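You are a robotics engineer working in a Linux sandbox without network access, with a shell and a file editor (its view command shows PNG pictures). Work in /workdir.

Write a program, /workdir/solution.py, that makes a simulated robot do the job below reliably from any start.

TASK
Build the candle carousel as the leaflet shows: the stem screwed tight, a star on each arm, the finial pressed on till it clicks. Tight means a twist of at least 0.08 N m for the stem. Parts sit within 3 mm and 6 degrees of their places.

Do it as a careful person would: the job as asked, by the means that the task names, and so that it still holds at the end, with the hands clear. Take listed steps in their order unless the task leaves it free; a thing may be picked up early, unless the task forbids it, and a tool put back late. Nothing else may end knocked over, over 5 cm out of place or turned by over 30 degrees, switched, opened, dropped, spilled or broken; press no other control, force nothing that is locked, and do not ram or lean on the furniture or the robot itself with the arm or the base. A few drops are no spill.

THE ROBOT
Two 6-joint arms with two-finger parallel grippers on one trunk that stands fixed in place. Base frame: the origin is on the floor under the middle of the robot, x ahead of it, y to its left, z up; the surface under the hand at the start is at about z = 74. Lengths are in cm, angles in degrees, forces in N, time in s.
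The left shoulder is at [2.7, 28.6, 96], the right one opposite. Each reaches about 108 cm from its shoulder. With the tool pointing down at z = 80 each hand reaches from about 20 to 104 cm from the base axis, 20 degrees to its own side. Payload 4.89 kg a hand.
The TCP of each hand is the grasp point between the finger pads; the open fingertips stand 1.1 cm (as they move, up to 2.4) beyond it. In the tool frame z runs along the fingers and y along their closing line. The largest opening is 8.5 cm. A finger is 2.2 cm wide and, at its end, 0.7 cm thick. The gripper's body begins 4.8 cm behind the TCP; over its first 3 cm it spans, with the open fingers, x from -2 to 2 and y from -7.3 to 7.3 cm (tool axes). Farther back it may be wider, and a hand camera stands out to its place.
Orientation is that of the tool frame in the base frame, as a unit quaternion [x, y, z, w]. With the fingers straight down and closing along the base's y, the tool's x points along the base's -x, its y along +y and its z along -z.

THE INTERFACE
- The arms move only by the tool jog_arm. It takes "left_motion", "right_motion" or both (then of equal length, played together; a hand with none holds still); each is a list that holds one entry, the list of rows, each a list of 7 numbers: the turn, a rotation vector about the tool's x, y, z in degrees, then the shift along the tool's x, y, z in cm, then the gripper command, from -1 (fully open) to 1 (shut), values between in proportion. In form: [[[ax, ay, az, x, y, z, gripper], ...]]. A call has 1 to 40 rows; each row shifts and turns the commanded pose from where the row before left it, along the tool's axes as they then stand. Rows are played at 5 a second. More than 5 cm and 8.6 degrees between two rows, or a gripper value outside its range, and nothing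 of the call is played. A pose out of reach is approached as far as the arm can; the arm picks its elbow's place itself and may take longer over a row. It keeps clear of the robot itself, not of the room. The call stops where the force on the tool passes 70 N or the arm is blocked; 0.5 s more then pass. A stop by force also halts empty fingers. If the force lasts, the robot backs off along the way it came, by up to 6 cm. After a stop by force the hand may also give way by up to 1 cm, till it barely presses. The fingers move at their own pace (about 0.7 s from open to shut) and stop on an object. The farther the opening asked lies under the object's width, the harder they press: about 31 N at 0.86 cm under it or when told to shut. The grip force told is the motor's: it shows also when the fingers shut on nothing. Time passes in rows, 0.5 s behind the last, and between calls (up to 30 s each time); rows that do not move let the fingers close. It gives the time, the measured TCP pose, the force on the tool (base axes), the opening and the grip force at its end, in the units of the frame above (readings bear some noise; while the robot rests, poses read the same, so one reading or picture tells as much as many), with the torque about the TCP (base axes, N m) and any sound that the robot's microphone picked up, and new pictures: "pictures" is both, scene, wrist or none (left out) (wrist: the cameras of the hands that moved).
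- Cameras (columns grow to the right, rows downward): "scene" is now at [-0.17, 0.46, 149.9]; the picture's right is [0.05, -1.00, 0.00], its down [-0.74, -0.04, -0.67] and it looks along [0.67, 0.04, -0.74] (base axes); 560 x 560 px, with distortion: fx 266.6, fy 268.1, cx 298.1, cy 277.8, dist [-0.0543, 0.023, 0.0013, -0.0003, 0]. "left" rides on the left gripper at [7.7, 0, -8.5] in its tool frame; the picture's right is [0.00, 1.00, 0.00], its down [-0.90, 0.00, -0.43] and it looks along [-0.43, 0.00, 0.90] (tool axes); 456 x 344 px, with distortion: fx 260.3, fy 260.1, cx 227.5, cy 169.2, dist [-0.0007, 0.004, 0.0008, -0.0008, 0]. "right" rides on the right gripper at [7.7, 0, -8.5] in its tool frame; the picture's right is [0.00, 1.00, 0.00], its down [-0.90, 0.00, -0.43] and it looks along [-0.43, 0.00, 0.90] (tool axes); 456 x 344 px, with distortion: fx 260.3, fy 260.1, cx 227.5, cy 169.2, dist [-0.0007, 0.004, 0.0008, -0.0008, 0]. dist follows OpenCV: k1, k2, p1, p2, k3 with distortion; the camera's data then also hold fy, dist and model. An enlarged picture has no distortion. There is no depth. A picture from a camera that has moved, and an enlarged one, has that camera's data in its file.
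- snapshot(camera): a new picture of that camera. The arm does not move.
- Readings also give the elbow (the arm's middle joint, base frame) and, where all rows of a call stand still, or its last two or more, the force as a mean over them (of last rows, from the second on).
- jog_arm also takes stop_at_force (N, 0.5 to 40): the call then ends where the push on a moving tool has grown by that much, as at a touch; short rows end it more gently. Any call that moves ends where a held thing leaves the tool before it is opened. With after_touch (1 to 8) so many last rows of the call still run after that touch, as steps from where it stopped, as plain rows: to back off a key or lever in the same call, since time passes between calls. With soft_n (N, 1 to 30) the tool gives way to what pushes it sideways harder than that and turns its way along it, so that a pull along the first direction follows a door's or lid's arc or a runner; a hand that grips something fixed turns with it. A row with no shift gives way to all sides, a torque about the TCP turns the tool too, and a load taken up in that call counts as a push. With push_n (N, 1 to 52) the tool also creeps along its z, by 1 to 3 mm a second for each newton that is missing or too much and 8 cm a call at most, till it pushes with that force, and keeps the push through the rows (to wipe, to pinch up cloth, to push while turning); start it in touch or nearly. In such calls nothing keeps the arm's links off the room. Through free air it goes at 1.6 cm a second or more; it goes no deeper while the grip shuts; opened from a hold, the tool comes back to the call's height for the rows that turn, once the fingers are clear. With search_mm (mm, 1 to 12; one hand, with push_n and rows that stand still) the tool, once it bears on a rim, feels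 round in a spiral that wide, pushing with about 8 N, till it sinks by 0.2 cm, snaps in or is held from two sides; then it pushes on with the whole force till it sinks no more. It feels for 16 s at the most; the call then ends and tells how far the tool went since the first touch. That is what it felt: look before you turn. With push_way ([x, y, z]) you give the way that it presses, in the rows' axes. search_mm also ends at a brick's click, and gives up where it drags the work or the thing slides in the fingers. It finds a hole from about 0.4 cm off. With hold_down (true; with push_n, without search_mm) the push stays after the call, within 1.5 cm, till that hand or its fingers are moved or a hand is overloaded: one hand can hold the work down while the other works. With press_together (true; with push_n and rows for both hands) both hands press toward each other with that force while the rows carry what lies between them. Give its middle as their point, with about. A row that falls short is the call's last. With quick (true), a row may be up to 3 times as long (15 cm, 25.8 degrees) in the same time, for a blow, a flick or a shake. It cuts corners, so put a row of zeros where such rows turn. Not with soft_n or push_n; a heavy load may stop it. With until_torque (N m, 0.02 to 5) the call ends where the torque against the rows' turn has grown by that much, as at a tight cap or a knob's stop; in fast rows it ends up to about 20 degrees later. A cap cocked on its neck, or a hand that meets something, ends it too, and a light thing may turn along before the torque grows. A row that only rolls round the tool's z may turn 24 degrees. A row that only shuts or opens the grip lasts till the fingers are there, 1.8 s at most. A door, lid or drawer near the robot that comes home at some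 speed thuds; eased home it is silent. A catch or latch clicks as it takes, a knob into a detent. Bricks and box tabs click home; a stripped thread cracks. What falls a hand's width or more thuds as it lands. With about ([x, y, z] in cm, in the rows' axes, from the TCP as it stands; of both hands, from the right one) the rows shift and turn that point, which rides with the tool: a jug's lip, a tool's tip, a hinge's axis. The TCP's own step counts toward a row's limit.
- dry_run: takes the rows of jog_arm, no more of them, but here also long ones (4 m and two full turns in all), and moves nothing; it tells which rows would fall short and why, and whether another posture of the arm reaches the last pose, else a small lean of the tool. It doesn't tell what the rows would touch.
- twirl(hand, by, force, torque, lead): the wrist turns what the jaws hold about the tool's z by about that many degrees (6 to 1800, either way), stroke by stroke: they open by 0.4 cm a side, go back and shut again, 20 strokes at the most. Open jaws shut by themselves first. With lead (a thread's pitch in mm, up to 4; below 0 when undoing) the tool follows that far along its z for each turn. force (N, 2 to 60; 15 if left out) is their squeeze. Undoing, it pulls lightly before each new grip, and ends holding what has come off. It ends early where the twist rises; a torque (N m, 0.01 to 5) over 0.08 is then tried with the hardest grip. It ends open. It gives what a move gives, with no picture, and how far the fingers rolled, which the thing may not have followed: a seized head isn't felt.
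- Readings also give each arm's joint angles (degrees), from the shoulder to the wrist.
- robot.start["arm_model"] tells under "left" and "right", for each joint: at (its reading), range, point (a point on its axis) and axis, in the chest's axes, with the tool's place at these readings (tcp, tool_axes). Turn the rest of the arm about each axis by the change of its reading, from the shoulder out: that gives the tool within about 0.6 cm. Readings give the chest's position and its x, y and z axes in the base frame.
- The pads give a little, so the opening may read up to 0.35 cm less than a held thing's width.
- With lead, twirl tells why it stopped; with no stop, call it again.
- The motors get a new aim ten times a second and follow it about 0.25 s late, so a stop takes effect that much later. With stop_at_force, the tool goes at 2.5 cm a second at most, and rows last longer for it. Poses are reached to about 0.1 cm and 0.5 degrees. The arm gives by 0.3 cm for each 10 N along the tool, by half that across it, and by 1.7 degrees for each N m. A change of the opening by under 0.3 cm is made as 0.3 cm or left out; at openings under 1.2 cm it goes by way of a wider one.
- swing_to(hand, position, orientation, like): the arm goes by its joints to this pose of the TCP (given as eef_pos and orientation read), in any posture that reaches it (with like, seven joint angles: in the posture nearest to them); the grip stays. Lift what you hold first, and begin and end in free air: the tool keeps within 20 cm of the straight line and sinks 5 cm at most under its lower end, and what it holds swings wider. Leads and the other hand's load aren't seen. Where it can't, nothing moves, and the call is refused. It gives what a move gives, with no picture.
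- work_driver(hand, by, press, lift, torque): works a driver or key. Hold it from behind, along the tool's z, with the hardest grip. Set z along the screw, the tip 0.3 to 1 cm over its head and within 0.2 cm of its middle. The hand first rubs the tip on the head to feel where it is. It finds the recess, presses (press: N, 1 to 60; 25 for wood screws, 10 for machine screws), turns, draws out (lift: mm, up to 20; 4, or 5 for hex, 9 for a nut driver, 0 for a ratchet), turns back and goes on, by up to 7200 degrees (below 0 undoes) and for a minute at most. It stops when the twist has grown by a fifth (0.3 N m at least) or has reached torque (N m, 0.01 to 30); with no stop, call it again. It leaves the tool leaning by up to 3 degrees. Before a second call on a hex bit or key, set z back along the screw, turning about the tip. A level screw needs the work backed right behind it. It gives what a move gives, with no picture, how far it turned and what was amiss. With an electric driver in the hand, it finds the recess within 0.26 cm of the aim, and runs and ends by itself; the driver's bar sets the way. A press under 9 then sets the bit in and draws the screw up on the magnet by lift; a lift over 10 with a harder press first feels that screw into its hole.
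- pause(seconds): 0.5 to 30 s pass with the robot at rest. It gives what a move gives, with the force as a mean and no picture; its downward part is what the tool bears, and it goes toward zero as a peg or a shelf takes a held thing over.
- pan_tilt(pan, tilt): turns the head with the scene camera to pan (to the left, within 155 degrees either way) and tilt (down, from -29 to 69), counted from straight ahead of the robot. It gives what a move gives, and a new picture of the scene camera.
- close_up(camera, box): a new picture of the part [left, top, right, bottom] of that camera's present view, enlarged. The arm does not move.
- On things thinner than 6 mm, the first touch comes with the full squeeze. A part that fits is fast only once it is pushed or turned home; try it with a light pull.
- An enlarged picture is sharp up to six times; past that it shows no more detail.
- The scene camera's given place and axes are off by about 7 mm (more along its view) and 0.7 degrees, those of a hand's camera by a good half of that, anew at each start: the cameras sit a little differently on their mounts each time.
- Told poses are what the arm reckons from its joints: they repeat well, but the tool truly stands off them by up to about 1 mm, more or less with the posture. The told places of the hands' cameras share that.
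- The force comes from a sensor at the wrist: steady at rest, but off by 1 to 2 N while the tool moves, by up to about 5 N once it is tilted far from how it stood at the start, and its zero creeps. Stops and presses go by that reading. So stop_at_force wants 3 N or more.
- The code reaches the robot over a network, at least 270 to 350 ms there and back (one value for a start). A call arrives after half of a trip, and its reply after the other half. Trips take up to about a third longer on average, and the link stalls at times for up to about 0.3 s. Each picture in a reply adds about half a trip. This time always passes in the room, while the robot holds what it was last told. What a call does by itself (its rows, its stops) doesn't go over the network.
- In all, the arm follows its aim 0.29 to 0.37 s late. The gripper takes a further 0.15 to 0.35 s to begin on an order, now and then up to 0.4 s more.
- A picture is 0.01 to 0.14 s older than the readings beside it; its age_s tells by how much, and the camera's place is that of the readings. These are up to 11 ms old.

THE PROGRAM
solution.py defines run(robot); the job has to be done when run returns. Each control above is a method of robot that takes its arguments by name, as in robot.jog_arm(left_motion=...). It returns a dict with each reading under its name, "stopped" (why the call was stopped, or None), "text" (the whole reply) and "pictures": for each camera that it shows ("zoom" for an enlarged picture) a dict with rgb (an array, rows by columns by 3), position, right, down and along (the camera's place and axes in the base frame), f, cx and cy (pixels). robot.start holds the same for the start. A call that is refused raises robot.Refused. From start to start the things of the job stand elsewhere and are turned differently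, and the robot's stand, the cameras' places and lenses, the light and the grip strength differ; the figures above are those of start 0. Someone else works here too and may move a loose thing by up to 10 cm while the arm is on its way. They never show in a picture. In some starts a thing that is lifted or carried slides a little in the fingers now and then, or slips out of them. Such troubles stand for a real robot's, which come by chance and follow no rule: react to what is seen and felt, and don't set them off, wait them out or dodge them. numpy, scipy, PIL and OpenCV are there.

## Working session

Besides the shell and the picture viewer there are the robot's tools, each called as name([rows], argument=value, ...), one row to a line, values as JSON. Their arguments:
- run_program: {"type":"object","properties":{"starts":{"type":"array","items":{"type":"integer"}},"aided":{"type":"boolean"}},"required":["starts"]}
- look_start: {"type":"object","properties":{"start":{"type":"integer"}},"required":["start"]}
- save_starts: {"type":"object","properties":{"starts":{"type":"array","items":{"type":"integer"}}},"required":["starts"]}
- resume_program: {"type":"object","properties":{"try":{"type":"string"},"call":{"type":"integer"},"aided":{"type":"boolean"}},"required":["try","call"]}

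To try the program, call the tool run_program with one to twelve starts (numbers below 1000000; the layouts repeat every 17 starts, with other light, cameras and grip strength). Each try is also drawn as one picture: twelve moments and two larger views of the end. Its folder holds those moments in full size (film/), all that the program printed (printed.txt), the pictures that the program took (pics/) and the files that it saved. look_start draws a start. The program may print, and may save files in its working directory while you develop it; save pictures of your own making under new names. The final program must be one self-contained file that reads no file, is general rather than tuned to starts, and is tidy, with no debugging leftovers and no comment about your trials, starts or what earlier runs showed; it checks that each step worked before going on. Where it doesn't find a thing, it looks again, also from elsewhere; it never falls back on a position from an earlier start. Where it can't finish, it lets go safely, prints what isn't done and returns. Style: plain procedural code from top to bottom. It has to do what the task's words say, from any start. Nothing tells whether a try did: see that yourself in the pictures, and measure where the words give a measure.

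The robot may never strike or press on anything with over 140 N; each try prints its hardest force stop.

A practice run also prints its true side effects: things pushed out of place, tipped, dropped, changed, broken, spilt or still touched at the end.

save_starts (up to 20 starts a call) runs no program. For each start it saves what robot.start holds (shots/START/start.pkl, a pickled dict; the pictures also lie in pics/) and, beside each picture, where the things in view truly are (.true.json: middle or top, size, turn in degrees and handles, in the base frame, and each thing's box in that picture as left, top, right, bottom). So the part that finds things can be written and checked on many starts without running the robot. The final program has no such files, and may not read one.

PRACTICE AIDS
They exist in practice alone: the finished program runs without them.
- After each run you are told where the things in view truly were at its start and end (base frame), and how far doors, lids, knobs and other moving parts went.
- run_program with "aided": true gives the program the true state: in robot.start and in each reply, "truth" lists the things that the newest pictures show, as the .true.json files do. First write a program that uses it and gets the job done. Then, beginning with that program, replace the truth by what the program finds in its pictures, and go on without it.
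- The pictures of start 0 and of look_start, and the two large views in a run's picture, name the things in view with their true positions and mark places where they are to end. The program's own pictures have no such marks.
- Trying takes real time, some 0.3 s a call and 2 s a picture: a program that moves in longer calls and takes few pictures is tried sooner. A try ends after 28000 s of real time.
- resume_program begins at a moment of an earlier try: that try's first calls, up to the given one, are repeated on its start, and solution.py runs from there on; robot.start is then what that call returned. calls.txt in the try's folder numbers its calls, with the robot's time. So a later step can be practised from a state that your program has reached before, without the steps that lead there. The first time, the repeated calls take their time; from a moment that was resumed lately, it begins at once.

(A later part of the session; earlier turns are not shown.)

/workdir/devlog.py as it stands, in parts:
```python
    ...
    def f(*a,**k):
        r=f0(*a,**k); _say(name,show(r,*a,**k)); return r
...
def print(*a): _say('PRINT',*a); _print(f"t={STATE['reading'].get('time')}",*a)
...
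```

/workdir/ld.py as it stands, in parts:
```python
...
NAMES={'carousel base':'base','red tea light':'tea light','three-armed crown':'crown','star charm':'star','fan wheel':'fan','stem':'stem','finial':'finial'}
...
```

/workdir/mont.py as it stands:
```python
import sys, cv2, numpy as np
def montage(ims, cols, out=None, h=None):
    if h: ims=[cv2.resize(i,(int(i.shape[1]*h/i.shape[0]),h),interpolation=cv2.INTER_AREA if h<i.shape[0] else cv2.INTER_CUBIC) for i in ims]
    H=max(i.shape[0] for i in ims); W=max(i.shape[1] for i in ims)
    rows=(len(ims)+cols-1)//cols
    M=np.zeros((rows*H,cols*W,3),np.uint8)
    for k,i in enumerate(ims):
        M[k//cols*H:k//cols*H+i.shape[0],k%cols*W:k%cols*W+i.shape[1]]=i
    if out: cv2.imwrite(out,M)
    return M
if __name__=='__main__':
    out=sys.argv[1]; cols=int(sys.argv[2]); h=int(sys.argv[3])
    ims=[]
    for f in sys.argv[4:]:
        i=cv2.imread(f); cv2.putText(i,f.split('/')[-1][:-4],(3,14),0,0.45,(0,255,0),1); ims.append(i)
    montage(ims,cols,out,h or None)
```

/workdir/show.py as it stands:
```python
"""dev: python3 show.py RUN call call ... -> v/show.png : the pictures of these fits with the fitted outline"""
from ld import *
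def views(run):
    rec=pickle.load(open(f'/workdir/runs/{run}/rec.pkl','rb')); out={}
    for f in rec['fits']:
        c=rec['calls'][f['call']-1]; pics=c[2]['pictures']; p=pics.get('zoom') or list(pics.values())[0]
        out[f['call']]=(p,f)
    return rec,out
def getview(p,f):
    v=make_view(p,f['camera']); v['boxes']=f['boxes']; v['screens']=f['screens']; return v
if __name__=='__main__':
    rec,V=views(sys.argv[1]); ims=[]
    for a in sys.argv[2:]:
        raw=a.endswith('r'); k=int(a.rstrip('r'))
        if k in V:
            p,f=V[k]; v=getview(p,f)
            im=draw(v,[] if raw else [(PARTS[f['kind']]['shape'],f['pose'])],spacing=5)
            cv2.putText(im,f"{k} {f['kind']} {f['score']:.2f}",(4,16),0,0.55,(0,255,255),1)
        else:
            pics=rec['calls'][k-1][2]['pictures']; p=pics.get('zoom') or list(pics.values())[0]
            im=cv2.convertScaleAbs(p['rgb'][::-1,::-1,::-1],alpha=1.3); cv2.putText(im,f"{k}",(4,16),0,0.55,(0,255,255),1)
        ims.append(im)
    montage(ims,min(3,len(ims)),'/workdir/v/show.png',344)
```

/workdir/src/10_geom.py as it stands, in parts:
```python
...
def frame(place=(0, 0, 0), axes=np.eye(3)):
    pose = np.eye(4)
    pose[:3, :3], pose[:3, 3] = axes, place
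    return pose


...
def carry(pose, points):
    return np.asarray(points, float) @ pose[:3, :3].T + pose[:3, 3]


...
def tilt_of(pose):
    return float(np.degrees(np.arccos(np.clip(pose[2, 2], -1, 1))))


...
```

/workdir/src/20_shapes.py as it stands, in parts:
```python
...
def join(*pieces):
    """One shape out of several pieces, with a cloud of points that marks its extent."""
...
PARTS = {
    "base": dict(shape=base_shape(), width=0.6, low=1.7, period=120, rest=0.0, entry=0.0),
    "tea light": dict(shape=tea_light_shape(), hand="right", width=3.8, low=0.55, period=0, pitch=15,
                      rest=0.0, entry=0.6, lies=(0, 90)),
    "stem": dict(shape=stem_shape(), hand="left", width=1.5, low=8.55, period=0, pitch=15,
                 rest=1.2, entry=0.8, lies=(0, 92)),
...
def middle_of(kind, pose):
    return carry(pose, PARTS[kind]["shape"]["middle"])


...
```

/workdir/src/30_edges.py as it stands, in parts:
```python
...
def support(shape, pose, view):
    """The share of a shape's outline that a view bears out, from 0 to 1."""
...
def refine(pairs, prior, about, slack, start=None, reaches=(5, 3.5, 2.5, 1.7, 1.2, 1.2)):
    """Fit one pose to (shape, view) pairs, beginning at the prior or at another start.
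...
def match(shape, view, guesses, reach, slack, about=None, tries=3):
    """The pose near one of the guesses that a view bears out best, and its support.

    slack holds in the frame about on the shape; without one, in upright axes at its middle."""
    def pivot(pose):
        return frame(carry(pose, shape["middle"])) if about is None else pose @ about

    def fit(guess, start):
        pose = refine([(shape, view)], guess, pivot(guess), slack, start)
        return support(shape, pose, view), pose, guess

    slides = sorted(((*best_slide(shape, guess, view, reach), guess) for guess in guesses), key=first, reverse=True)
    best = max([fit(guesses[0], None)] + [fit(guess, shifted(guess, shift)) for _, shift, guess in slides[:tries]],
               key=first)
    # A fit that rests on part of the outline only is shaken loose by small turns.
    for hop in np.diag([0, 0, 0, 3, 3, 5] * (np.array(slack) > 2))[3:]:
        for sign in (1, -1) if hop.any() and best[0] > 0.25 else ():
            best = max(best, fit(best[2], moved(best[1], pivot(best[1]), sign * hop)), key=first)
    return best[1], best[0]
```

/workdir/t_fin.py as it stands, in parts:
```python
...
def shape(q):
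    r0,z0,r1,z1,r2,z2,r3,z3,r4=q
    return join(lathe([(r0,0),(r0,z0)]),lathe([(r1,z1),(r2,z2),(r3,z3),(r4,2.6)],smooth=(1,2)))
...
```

```bash
cd /workdir && cat ld.py | head -30; cat t_truth.py | head -40; cat t_grasp.py; python3 - <<'E'
import pickle
rec=pickle.load(open('runs/017_start2/rec.pkl','rb'))
for t in rec['calls'][135][2]['truth']: print(t)
E
```

```text
"""dev: load the sources into this namespace"""
import glob,pickle,sys,time
from mont import montage
exec(''.join(open(f).read() for f in sorted(glob.glob('/workdir/src/*.py'))))
np.set_printoptions(precision=2,suppress=True,linewidth=170)
class Fake:
    class Refused(Exception): pass
    def __init__(s,rec,k=0): s.start=rec['start']; s.calls=rec['calls']; s.k=k
    def __getattr__(s,name):
        def f(**a):
            c=s.calls[s.k]; s.k+=1
            assert c[0]==name,(s.k,c[0],name)
            return c[2]
        return f
def draw(view,items,scale=1,gain=1.3,flip=True,spacing=4):
    im=cv2.convertScaleAbs(view['rgb'][:,:,::-1],alpha=gain)
    im=cv2.resize(im,None,fx=scale,fy=scale,interpolation=cv2.INTER_CUBIC)
    for k,(m,T) in enumerate(items):
        _,px,n=outline(m,T,view,spacing)
        for p in px:
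            q=((p+0.5)*scale-0.5).round().astype(int)
            im[q[1]:q[1]+(2 if scale>1 else 1),q[0]:q[0]+(2 if scale>1 else 1)]=[(0,255,0),(255,0,255),(255,255,0)][k%3]
    return im[::-1,::-1].copy() if flip else im
NAMES={'carousel base':'base','red tea light':'tea light','three-armed crown':'crown','star charm':'star','fan wheel':'fan','stem':'stem','finial':'finial'}
def true_pose(t):
    k=NAMES.get(t['name']); c=np.array(t['centre'],float); y=t['yaw']; z=t['foot_top_z'][0]
    if k=='crown': return k,upright([*(c+1.6*heading(y+90))[:2],z],y+270)
    if k=='star': return k,upright([*(c-0.2*heading(y))[:2],t['foot_top_z'][1]-1.4],y)
    return k,upright([c[0],c[1],z],y+90)
from show import *
for run in sys.argv[2:]:
    rec,V=views(run)
    for k,(p,f) in V.items():
        if sys.argv[1] not in (f['kind'],f['by'],'all'): continue
        tr=rec['calls'][k-1][2].get('truth') or []
        c=[(t,true_pose(t)[1]) for t in tr if NAMES.get(t['name'])==f['kind']]
        if not c: print(k,f['kind'],'no truth'); continue
        t,T=min(c,key=lambda q:norm(q[1][:3,3]-f['pose'][:3,3]))
        per=PARTS[f['kind']]['period'] or 1e-6
        print(k,f['by'][:8],f['kind'],f"{f['score']:.2f}",'fit-true',f['pose'][:3,3]-T[:3,3],f"{wrap(yaw_of(f['pose'])-yaw_of(T),per):.1f}",'guess-true',f['guess'][:3,3]-T[:3,3],f"{wrap(yaw_of(f['guess'])-yaw_of(T),per):.1f}",t.get('size'),{a:b for a,b in t.items() if a not in('name','centre','size','yaw','box','foot_top_z','boxes')})
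from ld import *
rng=np.random.default_rng(0)
for kind in ('star','stem','finial','tea light'):
    hand=PARTS[kind]['hand']; n=0; bad=[]; lay=0; T=0
    for i in range(150):
        base=upright([71,-2,74],rng.uniform(0,120))
        built=[('tea light',c) for c in CUPS] if kind!='tea light' else []
        if kind in('star','finial'): built+=[('stem',frame(1.6*UP)),('crown',upright(11.6*UP,60))]
        if kind=='finial': built+=[('fan',frame(13.4*UP))]+[('star',upright(11.6*UP,60)@p) for p in PINS]
        st=upright([94,-30,74],180)
        STATE.update({'base':base,'built':built,'loose':board(st,22)+[('post',st@frame((0,y,0))) for y in(-7,0,7)],'peg board':board(upright([86,21,74],0),27)})
        goal={'star':lambda:pin_seat(rng.integers(3)),'stem':lambda:base@frame(1.9*UP),'finial':lambda:base@frame(16*UP),'tea light':lambda:base@CUPS[rng.integers(3)]}[kind]()
        place=np.array([rng.uniform(62,92),SIDE[hand]*rng.uniform(-3,30),74.8])
        P=[p for p in resting_poses(kind,place) if is_lying(p)]; pose=P[rng.integers(len(P))]
        pts=np.pad(PARTS[kind]['shape']['points'],((0,0),(0,1)))
        if clearance(pose,pts,obstacles()[:-1])<0.02 or clearance(pose,np.array([[0,0,z,.7] for z in range(0,10 if kind=='stem' else 2)]),obstacles()[:-1])<0: continue
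        n+=1; t=time.time()
        if choose_grasp(hand,kind,pose,seatings(kind,goal)) is None:
            lay+=1
            if any_grip(hand,kind,pose)[0] is None: bad.append((place[:2].round().tolist(),round(azimuth(pose[:3,2])),round(tilt_of(pose))))
        T=max(T,time.time()-t)
    print(kind,n,'lay',lay,'bad',len(bad),bad,f'{T:.1f}s')
{'name': 'carousel base', 'centre': [71.6, -1.2, 75.3], 'size': [14.2, 14.2, 2.7], 'yaw': -69.0, 'tilt': 0, 'foot_top_z': [74.0, 76.7]}
{'name': 'red tea light', 'centre': [75.7, 0.4, 75.6], 'size': [3.8, 3.8, 1.5], 'yaw': -58.0, 'tilt': 0, 'foot_top_z': [74.9, 76.4]}
{'name': 'red tea light', 'centre': [71.0, -5.5, 75.6], 'size': [3.8, 3.8, 1.5], 'yaw': -140.0, 'tilt': 0, 'foot_top_z': [74.9, 76.4]}
{'name': 'red tea light', 'centre': [68.1, 1.7, 75.6], 'size': [3.8, 3.8, 1.5], 'yaw': 146.0, 'tilt': 0, 'foot_top_z': [74.9, 76.4]}
{'name': 'three-armed crown', 'centre': [92.4, 24.7, 76.1], 'size': [12.3, 10.8, 1.8], 'yaw': -102.0, 'tilt': 0, 'foot_top_z': [75.2, 77.0]}
{'name': 'star charm', 'centre': [94.1, -24.4, 78.9], 'size': [1.6, 3.4, 5.6], 'yaw': -169.0, 'tilt': 0, 'foot_top_z': [76.1, 81.7]}
{'name': 'star charm', 'centre': [95.4, -31.3, 78.9], 'size': [1.6, 3.4, 5.6], 'yaw': -169.0, 'tilt': 0, 'foot_top_z': [76.1, 81.7]}
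{'name': 'star charm', 'centre': [96.7, -38.2, 78.9], 'size': [1.6, 3.4, 5.6], 'yaw': -169.0, 'tilt': 0, 'foot_top_z': [76.1, 81.7]}
{'name': 'fan wheel', 'centre': [96.3, 36.2, 76.4], 'size': [9.6, 9.6, 2.4], 'yaw': -102.0, 'tilt': 0, 'foot_top_z': [75.2, 77.6]}
{'name': 'stem', 'centre': [83.3, 10.1, 75.3], 'size': [2.2, 2.2, 15.1], 'yaw': 104.0, 'tilt': 99, 'foot_top_z': [72.7, 78.0]}
{'name': 'finial', 'centre': [76.0, -42.6, 75.3], 'size': [1.5, 1.5, 2.6], 'yaw': 159.0, 'tilt': 0, 'foot_top_z': [74.0, 76.6]}
{'name': 'peg board', 'centre': [94.1, 25.4, 75.4], 'size': [27.0, 7.0, 2.8], 'yaw': -102.0, 'tilt': 0, 'foot_top_z': [74.0, 76.8]}
{'name': 'star stand', 'centre': [95.6, -31.3, 77.6], 'size': [22.0, 7.0, 7.3], 'yaw': -79.0, 'tilt': 0, 'foot_top_z': [74.0, 81.3]}
```

```bash
cd /workdir && cat > t_two.py <<'E'
"""dev: two-view fits of strays against the truth"""
from show import *
def truth_of(rec,k,kind,mid):
    c=[t for t in rec['calls'][k-1][2].get('truth') or [] if NAMES.get(t['name'])==kind]
    return min(c,key=lambda t:norm(np.array(t['centre'])-mid)) if c else None
def box_mid(kind,pose):
    P=PARTS[kind]['shape']['points']; return carry(pose,(P.min(0)+P.max(0))/2)
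for run in sys.argv[1:]:
    rec,V=views(run); ks=sorted(V); n=0
    for a,b,c in zip(ks,ks[1:],ks[2:]):
        fa,fb,fc=(V[k][1] for k in (a,b,c))
        if not all(f['by']=='search_place' for f in (fa,fb,fc)) or not np.allclose(fb['guess'],fa['pose']) or not np.allclose(fc['guess'],fb['pose']): continue
        kind=fa['kind']; shape=PARTS[kind]['shape']; vs=[getview(*V[k]) for k in (b,c)]; pose=fc['pose']
        t=truth_of(rec,c,kind,box_mid(kind,pose)); n+=1
        if n>7: break
        out=f"{run} {c} {kind} {fb['score']:.2f} {fc['score']:.2f} true tilt {t['tilt']} "
        for R in ((12,8,5,3.5,2.5,1.7,1.2),(12,8,5,5),(16,12,8,8)):
            p=refine([(shape,v) for v in vs],pose,frame(middle_of(kind,pose)),[1,1,1,4,4,5],reaches=R)
            out+=f"| {box_mid(kind,p)-t['centre']} {tilt_of(p):.1f} "+' '.join(f'{support(shape,p,v):.2f}' for v in vs)
        print(out,'| single',box_mid(kind,pose)-t['centre'])
E
python3 t_two.py 017_start0 017_start2 017_start3 017_start5 016_start6
```

```text
017_start0 49 tea light 0.24 0.18 true tilt 34 | [ 0.16  0.11 -0.11] 77.6 0.27 0.15| [ 0.16  0.14 -0.09] 77.6 0.25 0.13| [ 0.13  0.14 -0.05] 77.2 0.23 0.14 | single [ 0.19  0.35 -0.27]
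017_start0 59 tea light 0.67 0.71 true tilt 0 | [0.04 0.09 0.19] 0.3 0.65 0.70| [0.04 0.09 0.18] 0.3 0.64 0.70| [0.06 0.1  0.15] 0.9 0.44 0.64 | single [0.06 0.1  0.16]
017_start0 72 tea light 0.32 0.17 true tilt 30 | [ 0.18  0.08 -0.15] 77.0 0.30 0.15| [ 0.16  0.09 -0.13] 77.2 0.28 0.15| [ 0.18  0.1  -0.18] 74.6 0.28 0.14 | single [ 0.04  0.08 -0.37]
017_start0 78 tea light 0.29 0.21 true tilt 30 | [ 0.71  0.39 -1.27] 11.4 0.19 0.19| [ 0.69  0.37 -1.22] 11.3 0.18 0.18| [ 0.44  0.24 -0.99] 10.9 0.20 0.18 | single [ 0.58  0.41 -1.27]
017_start0 90 tea light 0.67 0.73 true tilt 0 | [0.01 0.01 0.2 ] 0.4 0.64 0.69| [0.02 0.02 0.2 ] 0.5 0.62 0.70| [0.03 0.04 0.17] 1.2 0.40 0.61 | single [0.04 0.05 0.15]
017_start0 103 tea light 0.25 0.19 true tilt 28 | [ 0.16  0.2  -0.17] 69.3 0.17 0.18| [ 0.14  0.18 -0.14] 69.6 0.16 0.17| [ 0.11  0.09 -0.06] 67.1 0.23 0.17 | single [ 0.25  0.38 -0.31]
017_start0 109 tea light 0.69 0.74 true tilt 0 | [0.06 0.04 0.15] 0.3 0.68 0.73| [0.06 0.05 0.15] 0.3 0.68 0.73| [0.07 0.05 0.11] 0.9 0.49 0.65 | single [0.06 0.05 0.13]
017_start2 52 tea light 0.78 0.73 true tilt 0 | [ 0.   -0.03  0.14] 0.5 0.70 0.68| [ 0.01 -0.03  0.13] 1.1 0.66 0.66| [ 0.02 -0.01  0.08] 1.9 0.45 0.59 | single [ 0.03 -0.01  0.11]
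017_start2 136 stem 0.60 0.54 true tilt 99 | [ 0.09  0.08 -0.32] 100.7 0.35 0.52| [ 0.07  0.06 -0.31] 100.8 0.35 0.50| [ 0.02  0.04 -0.2 ] 100.3 0.38 0.50 | single [ 0.31  0.16 -0.73]
017_start2 142 stem 0.61 0.54 true tilt 99 | [ 0.15  0.11 -0.47] 101.8 0.29 0.49| [ 0.05  0.09 -0.37] 101.7 0.28 0.46| [ 0.01  0.05 -0.23] 100.6 0.36 0.47 | single [ 0.3   0.19 -0.73]
017_start2 148 stem 0.61 0.54 true tilt 99 | [ 0.15  0.12 -0.47] 102.8 0.27 0.51| [ 0.09  0.1  -0.42] 102.2 0.29 0.48| [-0.01  0.05 -0.2 ] 100.5 0.35 0.49 | single [ 0.29  0.18 -0.75]
017_start2 154 stem 0.60 0.54 true tilt 99 | [ 0.15  0.12 -0.46] 102.4 0.26 0.51| [ 0.06  0.09 -0.37] 101.8 0.27 0.47| [-0.02  0.05 -0.2 ] 100.5 0.35 0.46 | single [ 0.3   0.19 -0.74]
017_start2 160 stem 0.25 0.24 true tilt 99 | [ 2.56  1.24 -0.34] 90.3 0.15 0.35| [ 2.57  1.22 -0.32] 90.9 0.16 0.34| [ 2.96  1.41 -0.97] 85.7 0.15 0.31 | single [ 3.    1.53 -0.46]
017_start2 166 stem 0.60 0.55 true tilt 99 | [ 0.17  0.12 -0.47] 102.7 0.26 0.52| [ 0.09  0.1  -0.39] 101.8 0.28 0.49| [-0.    0.05 -0.18] 100.3 0.37 0.51 | single [ 0.3   0.18 -0.73]
017_start3 189 star 0.54 0.60 true tilt 69 | [ 0.03  0.03 -0.04] 69.2 0.53 0.52| [ 0.01  0.02 -0.05] 69.0 0.44 0.55| [ 0.02  0.02 -0.05] 68.9 0.42 0.53 | single [-0.04  0.    0.02]
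017_start3 199 star 0.54 0.60 true tilt 69 | [ 0.01  0.05 -0.04] 69.2 0.53 0.57| [ 0.01  0.05 -0.04] 69.2 0.52 0.57| [ 0.01  0.04 -0.05] 68.9 0.45 0.51 | single [-0.03  0.03  0.03]
017_start3 209 star 0.53 0.60 true tilt 69 | [ 0.    0.05 -0.03] 68.8 0.38 0.57| [ 0.01  0.04 -0.03] 68.9 0.41 0.54| [ 0.01  0.03 -0.03] 68.9 0.41 0.52 | single [-0.05  0.02  0.03]
017_start3 219 star 0.54 0.59 true tilt 69 | [ 0.03  0.04 -0.04] 69.2 0.53 0.56| [ 0.03  0.04 -0.05] 69.2 0.52 0.57| [ 0.02  0.02 -0.05] 68.9 0.44 0.51 | single [-0.03  0.01  0.04]
017_start3 229 star 0.54 0.60 true tilt 69 | [ 0.03  0.05 -0.04] 69.2 0.53 0.50| [ 0.02  0.04 -0.05] 69.0 0.45 0.55| [ 0.03  0.03 -0.05] 68.9 0.42 0.53 | single [-0.03  0.02  0.02]
017_start5 133 stem 0.60 0.53 true tilt 0 | [ 0.01 -0.02 -0.04] 0.3 0.56 0.53| [ 0.01 -0.03 -0.03] 0.3 0.56 0.53| [ 0.01 -0.03 -0.03] 0.3 0.56 0.53 | single [ 0.   -0.02 -0.06]
017_start5 186 crown 0.56 0.57 true tilt 0 | [ 2.29  1.61 -0.05] 0.2 0.56 0.57| [ 2.29  1.62 -0.06] 0.1 0.55 0.57| [ 2.29  1.62 -0.08] 0.3 0.51 0.56 | single [ 2.3   1.62 -0.07]
017_start5 234 star 0.62 0.60 true tilt 59 | [-0.1  -0.01 -0.06] 59.6 0.61 0.53| [-0.1   0.01 -0.07] 60.0 0.56 0.56| [-0.1   0.01 -0.08] 60.1 0.53 0.56 | single [-0.01  0.07 -0.12]
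017_start5 246 star 0.62 0.60 true tilt 59 | [-0.09  0.02 -0.08] 60.0 0.61 0.53| [-0.08  0.02 -0.1 ] 59.8 0.58 0.54| [-0.08  0.03 -0.1 ] 59.8 0.57 0.54 | single [-0.03  0.05 -0.11]
017_start5 258 star 0.63 0.60 true tilt 59 | [-0.08  0.02 -0.08] 59.8 0.62 0.56| [-0.08  0.03 -0.09] 60.0 0.59 0.58| [-0.08  0.03 -0.1 ] 59.8 0.56 0.57 | single [-0.03  0.06 -0.12]
017_start5 270 star 0.63 0.60 true tilt 59 | [-0.08  0.02 -0.08] 59.5 0.62 0.54| [-0.08  0.03 -0.09] 59.9 0.57 0.58| [-0.08  0.04 -0.1 ] 60.0 0.53 0.58 | single [-0.03  0.07 -0.13]
017_start5 282 star 0.62 0.59 true tilt 59 | [-0.06  0.   -0.1 ] 59.9 0.60 0.56| [-0.06  0.01 -0.11] 59.9 0.60 0.57| [-0.06  0.01 -0.12] 59.8 0.58 0.56 | single [-0.03  0.03 -0.13]
016_start6 45 tea light 0.78 0.76 true tilt 0 | [-0.05 -0.05  0.14] 0.6 0.69 0.69| [-0.05 -0.05  0.14] 0.5 0.69 0.69| [-0.04 -0.05  0.09] 1.7 0.49 0.61 | single [-0.02 -0.03  0.1 ]
016_start6 130 stem 0.56 0.59 true tilt 92 | [-0.01  0.09 -0.05] 92.1 0.41 0.58| [-0.02  0.08 -0.04] 92.3 0.42 0.57| [-0.05  0.08 -0.07] 92.6 0.43 0.47 | single [ 0.12  0.08 -0.23]
016_start6 142 stem 0.35 0.59 true tilt 92 | [ 0.02  0.1  -0.06] 91.9 0.55 0.56| [ 0.02  0.09 -0.06] 92.1 0.53 0.56| [ 0.03  0.09 -0.06] 92.1 0.54 0.54 | single [ 0.24  0.04 -0.41]
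016_start6 154 stem 0.33 0.38 true tilt 92 | [ 1.85  1.21 -2.22] 97.1 0.18 0.34| [ 1.86  1.21 -2.22] 97.0 0.16 0.35| [ 2.07  1.27 -2.5 ] 99.1 0.08 0.35 | single [ 2.16  1.31 -2.57]
016_start6 160 stem 0.55 0.59 true tilt 92 | [-0.    0.09 -0.05] 92.0 0.43 0.58| [ 0.    0.08 -0.06] 92.4 0.42 0.58| [-0.02  0.08 -0.08] 92.7 0.43 0.49 | single [ 0.15  0.09 -0.26]
016_start6 172 stem 0.43 0.59 true tilt 92 | [-0.02  0.1  -0.04] 91.9 0.46 0.57| [-0.01  0.09 -0.05] 92.3 0.46 0.57| [-0.03  0.09 -0.07] 92.8 0.43 0.47 | single [ 0.26  0.1  -0.43]
016_start6 184 stem 0.33 0.41 true tilt 92 | [ 2.53 -0.27 -3.63] 93.9 0.23 0.40| [ 2.54 -0.28 -3.7 ] 91.4 0.22 0.38| [ 2.7  -0.31 -4.05] 91.9 0.23 0.28 | single [ 2.34 -0.23 -3.35]
```

```bash
cd /workdir && cat > t_two2.py <<'E'
from show import *
exec(open('t_two.py').read().split('for run in')[0].split('from show import *')[1])
def triangulate(shape, sights):
    points, weights, pulls = shape["points"], 0, 0
    for eye, pose in sights:
        rays = carry(pose, points) - eye
        across = np.eye(3) - rays[:, :, None] * rays[:, None, :] / (rays ** 2).sum(axis=1)[:, None, None]
        weights, pulls = weights + across, pulls + across @ eye
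    placed = np.linalg.solve(weights, pulls[..., None])[..., 0]
    axes = Rotation.align_vectors(placed - placed.mean(axis=0), points - shape["middle"])[0].as_matrix()
    return frame(placed.mean(axis=0) - axes @ shape["middle"], axes)
for run in sys.argv[1:]:
    rec,V=views(run); ks=sorted(V); n=0
    for a,b,c in zip(ks,ks[1:],ks[2:]):
        fa,fb,fc=(V[k][1] for k in (a,b,c))
        if not all(f['by']=='search_place' for f in (fa,fb,fc)) or not np.allclose(fb['guess'],fa['pose']) or not np.allclose(fc['guess'],fb['pose']): continue
        if min(fb['score'],fc['score'])<0.3: continue
        kind=fa['kind']; shape=PARTS[kind]['shape']; vs=[getview(*V[k]) for k in (b,c)]; pose=fc['pose']
        t=truth_of(rec,c,kind,box_mid(kind,pose)); n+=1
        if n>6: break
        out=f"{run} {c} {kind} {fb['score']:.2f} {fc['score']:.2f} true tilt {t['tilt']} "
        p=triangulate(shape,[(f['camera'][:3,3],f['pose']) for f in (fb,fc)])
        out+=f"| {box_mid(kind,p)-t['centre']} {tilt_of(p):.1f} "+' '.join(f'{support(shape,p,v):.2f}' for v in vs)
        p=refine([(shape,v) for v in vs],p,frame(middle_of(kind,pose)),[.3,.3,.3,3,3,3])
        out+=f"| {box_mid(kind,p)-t['centre']} {tilt_of(p):.1f} "+' '.join(f'{support(shape,p,v):.2f}' for v in vs)
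        print(out)
E
python3 t_two2.py 017_start0 017_start2 017_start3 017_start5 016_start6
```

```text
017_start0 59 tea light 0.67 0.71 true tilt 0 | [0.03 0.08 0.19] 0.1 0.65 0.68| [0.04 0.09 0.19] 0.3 0.65 0.70
017_start0 90 tea light 0.67 0.73 true tilt 0 | [0.01 0.01 0.22] 0.1 0.60 0.65| [0.01 0.01 0.2 ] 0.4 0.64 0.69
017_start0 109 tea light 0.69 0.74 true tilt 0 | [0.06 0.04 0.15] 0.1 0.67 0.73| [0.06 0.04 0.15] 0.3 0.68 0.73
017_start0 122 tea light 0.82 0.75 true tilt 0 | [0.   0.03 0.17] 0.1 0.77 0.72| [0.01 0.03 0.17] 0.2 0.79 0.71
017_start0 202 stem 0.73 0.71 true tilt 0 | [-0.02  0.    0.01] 0.1 0.72 0.71| [-0.02  0.01 -0.01] 0.1 0.72 0.71
017_start0 259 crown 0.35 0.60 true tilt 21 | [1.84 1.52 1.02] 19.2 0.22 0.17| [2.08 1.44 0.96] 20.9 0.64 0.59
017_start2 52 tea light 0.78 0.73 true tilt 0 | [ 0.   -0.03  0.14] 0.2 0.71 0.65| [ 0.   -0.03  0.14] 0.5 0.70 0.68
017_start2 136 stem 0.60 0.54 true tilt 99 | [-0.02  0.03 -0.06] 98.8 0.58 0.49| [-0.04  0.04 -0.05] 98.5 0.60 0.48
017_start2 142 stem 0.61 0.54 true tilt 99 | [-0.06  0.04 -0.01] 98.8 0.59 0.48| [-0.05  0.01 -0.06] 98.6 0.60 0.46
017_start2 148 stem 0.61 0.54 true tilt 99 | [-0.05  0.03 -0.03] 99.0 0.59 0.49| [-0.04  0.01 -0.07] 98.7 0.60 0.47
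017_start2 154 stem 0.60 0.54 true tilt 99 | [-0.07  0.03 -0.02] 98.8 0.58 0.48| [-0.07  0.02 -0.05] 98.7 0.59 0.48
017_start2 166 stem 0.60 0.55 true tilt 99 | [-0.05  0.04 -0.02] 98.6 0.59 0.50| [-0.04  0.02 -0.06] 98.7 0.60 0.49
017_start3 189 star 0.54 0.60 true tilt 69 | [ 0.01  0.03 -0.04] 69.2 0.44 0.58| [ 0.03  0.03 -0.04] 69.2 0.53 0.51
017_start3 199 star 0.54 0.60 true tilt 69 | [ 0.    0.05 -0.04] 69.1 0.49 0.57| [ 0.01  0.05 -0.04] 69.2 0.53 0.57
017_start3 209 star 0.53 0.60 true tilt 69 | [-0.    0.05 -0.02] 69.2 0.40 0.56| [ 0.03  0.05 -0.02] 69.2 0.53 0.44
017_start3 219 star 0.54 0.59 true tilt 69 | [ 0.02  0.04 -0.04] 69.1 0.48 0.58| [ 0.03  0.04 -0.04] 69.2 0.53 0.56
017_start3 229 star 0.54 0.60 true tilt 69 | [ 0.02  0.05 -0.05] 69.2 0.43 0.57| [ 0.03  0.05 -0.04] 69.2 0.53 0.50
017_start5 133 stem 0.60 0.53 true tilt 0 | [ 0.01 -0.02 -0.07] 0.3 0.55 0.53| [ 0.01 -0.02 -0.04] 0.3 0.56 0.53
017_start5 186 crown 0.56 0.57 true tilt 0 | [ 2.29  1.62 -0.05] 0.1 0.56 0.57| [ 2.29  1.61 -0.05] 0.2 0.56 0.57
017_start5 234 star 0.62 0.60 true tilt 59 | [-0.11 -0.   -0.06] 59.8 0.59 0.51| [-0.1  -0.   -0.06] 59.6 0.61 0.53
017_start5 246 star 0.62 0.60 true tilt 59 | [-0.1   0.01 -0.08] 59.8 0.61 0.51| [-0.09  0.02 -0.08] 60.0 0.61 0.53
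017_start5 258 star 0.63 0.60 true tilt 59 | [-0.09  0.02 -0.08] 59.8 0.61 0.56| [-0.08  0.02 -0.08] 59.8 0.62 0.56
017_start5 270 star 0.63 0.60 true tilt 59 | [-0.09  0.02 -0.09] 59.7 0.60 0.55| [-0.08  0.02 -0.08] 59.5 0.62 0.54
016_start6 45 tea light 0.78 0.76 true tilt 0 | [-0.06 -0.06  0.14] 0.2 0.70 0.66| [-0.05 -0.05  0.14] 0.6 0.69 0.69
016_start6 130 stem 0.56 0.59 true tilt 92 | [-0.07  0.1   0.05] 91.6 0.37 0.57| [-0.01  0.09 -0.05] 92.1 0.41 0.58
016_start6 142 stem 0.35 0.59 true tilt 92 | [ 1.57  0.16 -2.61] 98.0 0.29 0.22| [ 1.45  0.23 -2.37] 101.5 0.39 0.26
016_start6 154 stem 0.33 0.38 true tilt 92 | [ 1.56  1.27 -1.96] 98.2 0.08 0.16| [ 1.39  1.09 -1.68] 96.8 0.17 0.25
016_start6 160 stem 0.55 0.59 true tilt 92 | [-0.06  0.1   0.05] 91.6 0.37 0.57| [-0.    0.09 -0.05] 92.0 0.43 0.58
016_start6 172 stem 0.43 0.59 true tilt 92 | [ 0.34  0.08 -0.55] 96.4 0.38 0.57| [ 0.35  0.11 -0.54] 95.8 0.38 0.57
```

```bash
cd /workdir && python3 - <<'E'
import re
def sub(f,a,b):
    s=open(f).read(); assert s.count(a)==1,(f,a,s.count(a)); open(f,'w').write(s.replace(a,b))
sub('src/30_edges.py','''    return best[1], best[0]
''','''    return best[1], best[0]


def triangulate(shape, views, poses):
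    """The one pose that looks in each view like the pose that was fitted to that view."""
    weights, pulls = 0, 0
    for view, pose in zip(views, poses):
        eye = view["camera"][:3, 3]
        rays = carry(pose, shape["points"]) - eye
        rays /= norm(rays, axis=1, keepdims=True)
        across = np.eye(3) - rays[:, :, None] * rays[:, None, :]
        weights, pulls = weights + across, pulls + across @ eye
    points = np.linalg.solve(weights, pulls[..., None])[..., 0]
    middle = points.mean(axis=0)
    axes = Rotation.align_vectors(points - middle, shape["points"] - shape["middle"])[0].as_matrix()
    pose = frame(middle - axes @ shape["middle"], axes)
    return refine([(shape, view) for view in views], pose, frame(middle), [0.3, 0.3, 0.3, 3, 3, 3])
''')
E
cat > t_re.py <<'E'
"""dev: redo the stray search on recorded views"""
from show import *
exec(open('t_two.py').read().split('for run in')[0].split('from show import *')[1])
for run in sys.argv[1:]:
    rec,V=views(run); ks=sorted(V); n=0
    for a,b,c in zip(ks,ks[1:],ks[2:]):
        fa,fb,fc=(V[k][1] for k in (a,b,c))
        if not all(f['by']=='search_place' for f in (fa,fb,fc)) or not np.allclose(fb['guess'],fa['pose']) or not np.allclose(fc['guess'],fb['pose']): continue
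        kind=fa['kind']; shape=PARTS[kind]['shape']; vs=[getview(*V[k]) for k in (b,c)]; pose=fc['pose']
        t=truth_of(rec,c,kind,box_mid(kind,pose)); n+=1
        if n>7: break
        out=f"{run} {c} {kind} {fb['score']:.2f} {fc['score']:.2f} true tilt {t['tilt']} "
        fits=[]
        for v in vs:
            pose,s=match(shape,v,[pose],1.0,[1,1,1,4,4,5]); fits.append((s,pose))
        p=triangulate(shape,vs,[f[1] for f in fits])
        out+=f"| {fits[0][0]:.2f} {fits[1][0]:.2f} {box_mid(kind,p)-t['centre']} {tilt_of(p):.1f} "+' '.join(f'{support(shape,p,v):.2f}' for v in vs)
        print(out)
E
python3 t_re.py 017_start0 017_start2 016_start6
```

```text
017_start0 49 tea light 0.24 0.18 true tilt 34 | 0.34 0.16 [ 0.23  0.16 -0.28] 79.1 0.26 0.14
017_start0 59 tea light 0.67 0.71 true tilt 0 | 0.67 0.71 [0.04 0.09 0.19] 0.3 0.65 0.70
017_start0 72 tea light 0.32 0.17 true tilt 30 | 0.37 0.16 [ 0.07  0.08 -0.09] 81.1 0.18 0.13
017_start0 78 tea light 0.29 0.21 true tilt 30 | 0.29 0.20 [ 0.41 -0.   -0.36] 12.4 0.26 0.09
017_start0 90 tea light 0.67 0.73 true tilt 0 | 0.67 0.73 [0.01 0.01 0.2 ] 0.4 0.64 0.69
017_start0 103 tea light 0.25 0.19 true tilt 28 | 0.29 0.19 [0.05 0.07 0.03] 66.2 0.27 0.17
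017_start0 109 tea light 0.69 0.74 true tilt 0 | 0.69 0.74 [0.06 0.04 0.15] 0.3 0.68 0.73
017_start2 52 tea light 0.78 0.73 true tilt 0 | 0.78 0.73 [ 0.   -0.03  0.14] 0.5 0.70 0.68
017_start2 136 stem 0.60 0.54 true tilt 99 | 0.61 0.54 [-0.04  0.04 -0.05] 98.5 0.59 0.49
017_start2 142 stem 0.61 0.54 true tilt 99 | 0.61 0.54 [-0.05  0.01 -0.06] 98.6 0.60 0.46
017_start2 148 stem 0.61 0.54 true tilt 99 | 0.61 0.54 [-0.04  0.01 -0.07] 98.7 0.60 0.47
017_start2 154 stem 0.60 0.54 true tilt 99 | 0.60 0.54 [-0.06  0.01 -0.05] 98.7 0.59 0.48
017_start2 160 stem 0.25 0.24 true tilt 99 | 0.18 0.40 [1.82 0.81 0.08] 92.6 0.18 0.37
017_start2 166 stem 0.60 0.55 true tilt 99 | 0.60 0.55 [-0.04  0.02 -0.06] 98.7 0.60 0.49
016_start6 45 tea light 0.78 0.76 true tilt 0 | 0.78 0.76 [-0.05 -0.05  0.14] 0.6 0.69 0.69
016_start6 130 stem 0.56 0.59 true tilt 92 | 0.55 0.59 [-0.01  0.09 -0.05] 92.1 0.41 0.58
016_start6 142 stem 0.35 0.59 true tilt 92 | 0.57 0.58 [ 0.02  0.09 -0.06] 91.9 0.55 0.56
016_start6 154 stem 0.33 0.38 true tilt 92 | 0.35 0.37 [ 1.26  1.24 -1.37] 99.6 0.22 0.31
016_start6 160 stem 0.55 0.59 true tilt 92 | 0.55 0.59 [-0.    0.09 -0.05] 92.0 0.43 0.58
016_start6 172 stem 0.43 0.59 true tilt 92 | 0.56 0.58 [-0.02  0.1  -0.04] 91.9 0.46 0.57
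016_start6 184 stem 0.33 0.41 true tilt 92 | 0.35 0.43 [ 1.84 -0.18 -3.2 ] 88.4 0.18 0.39
```

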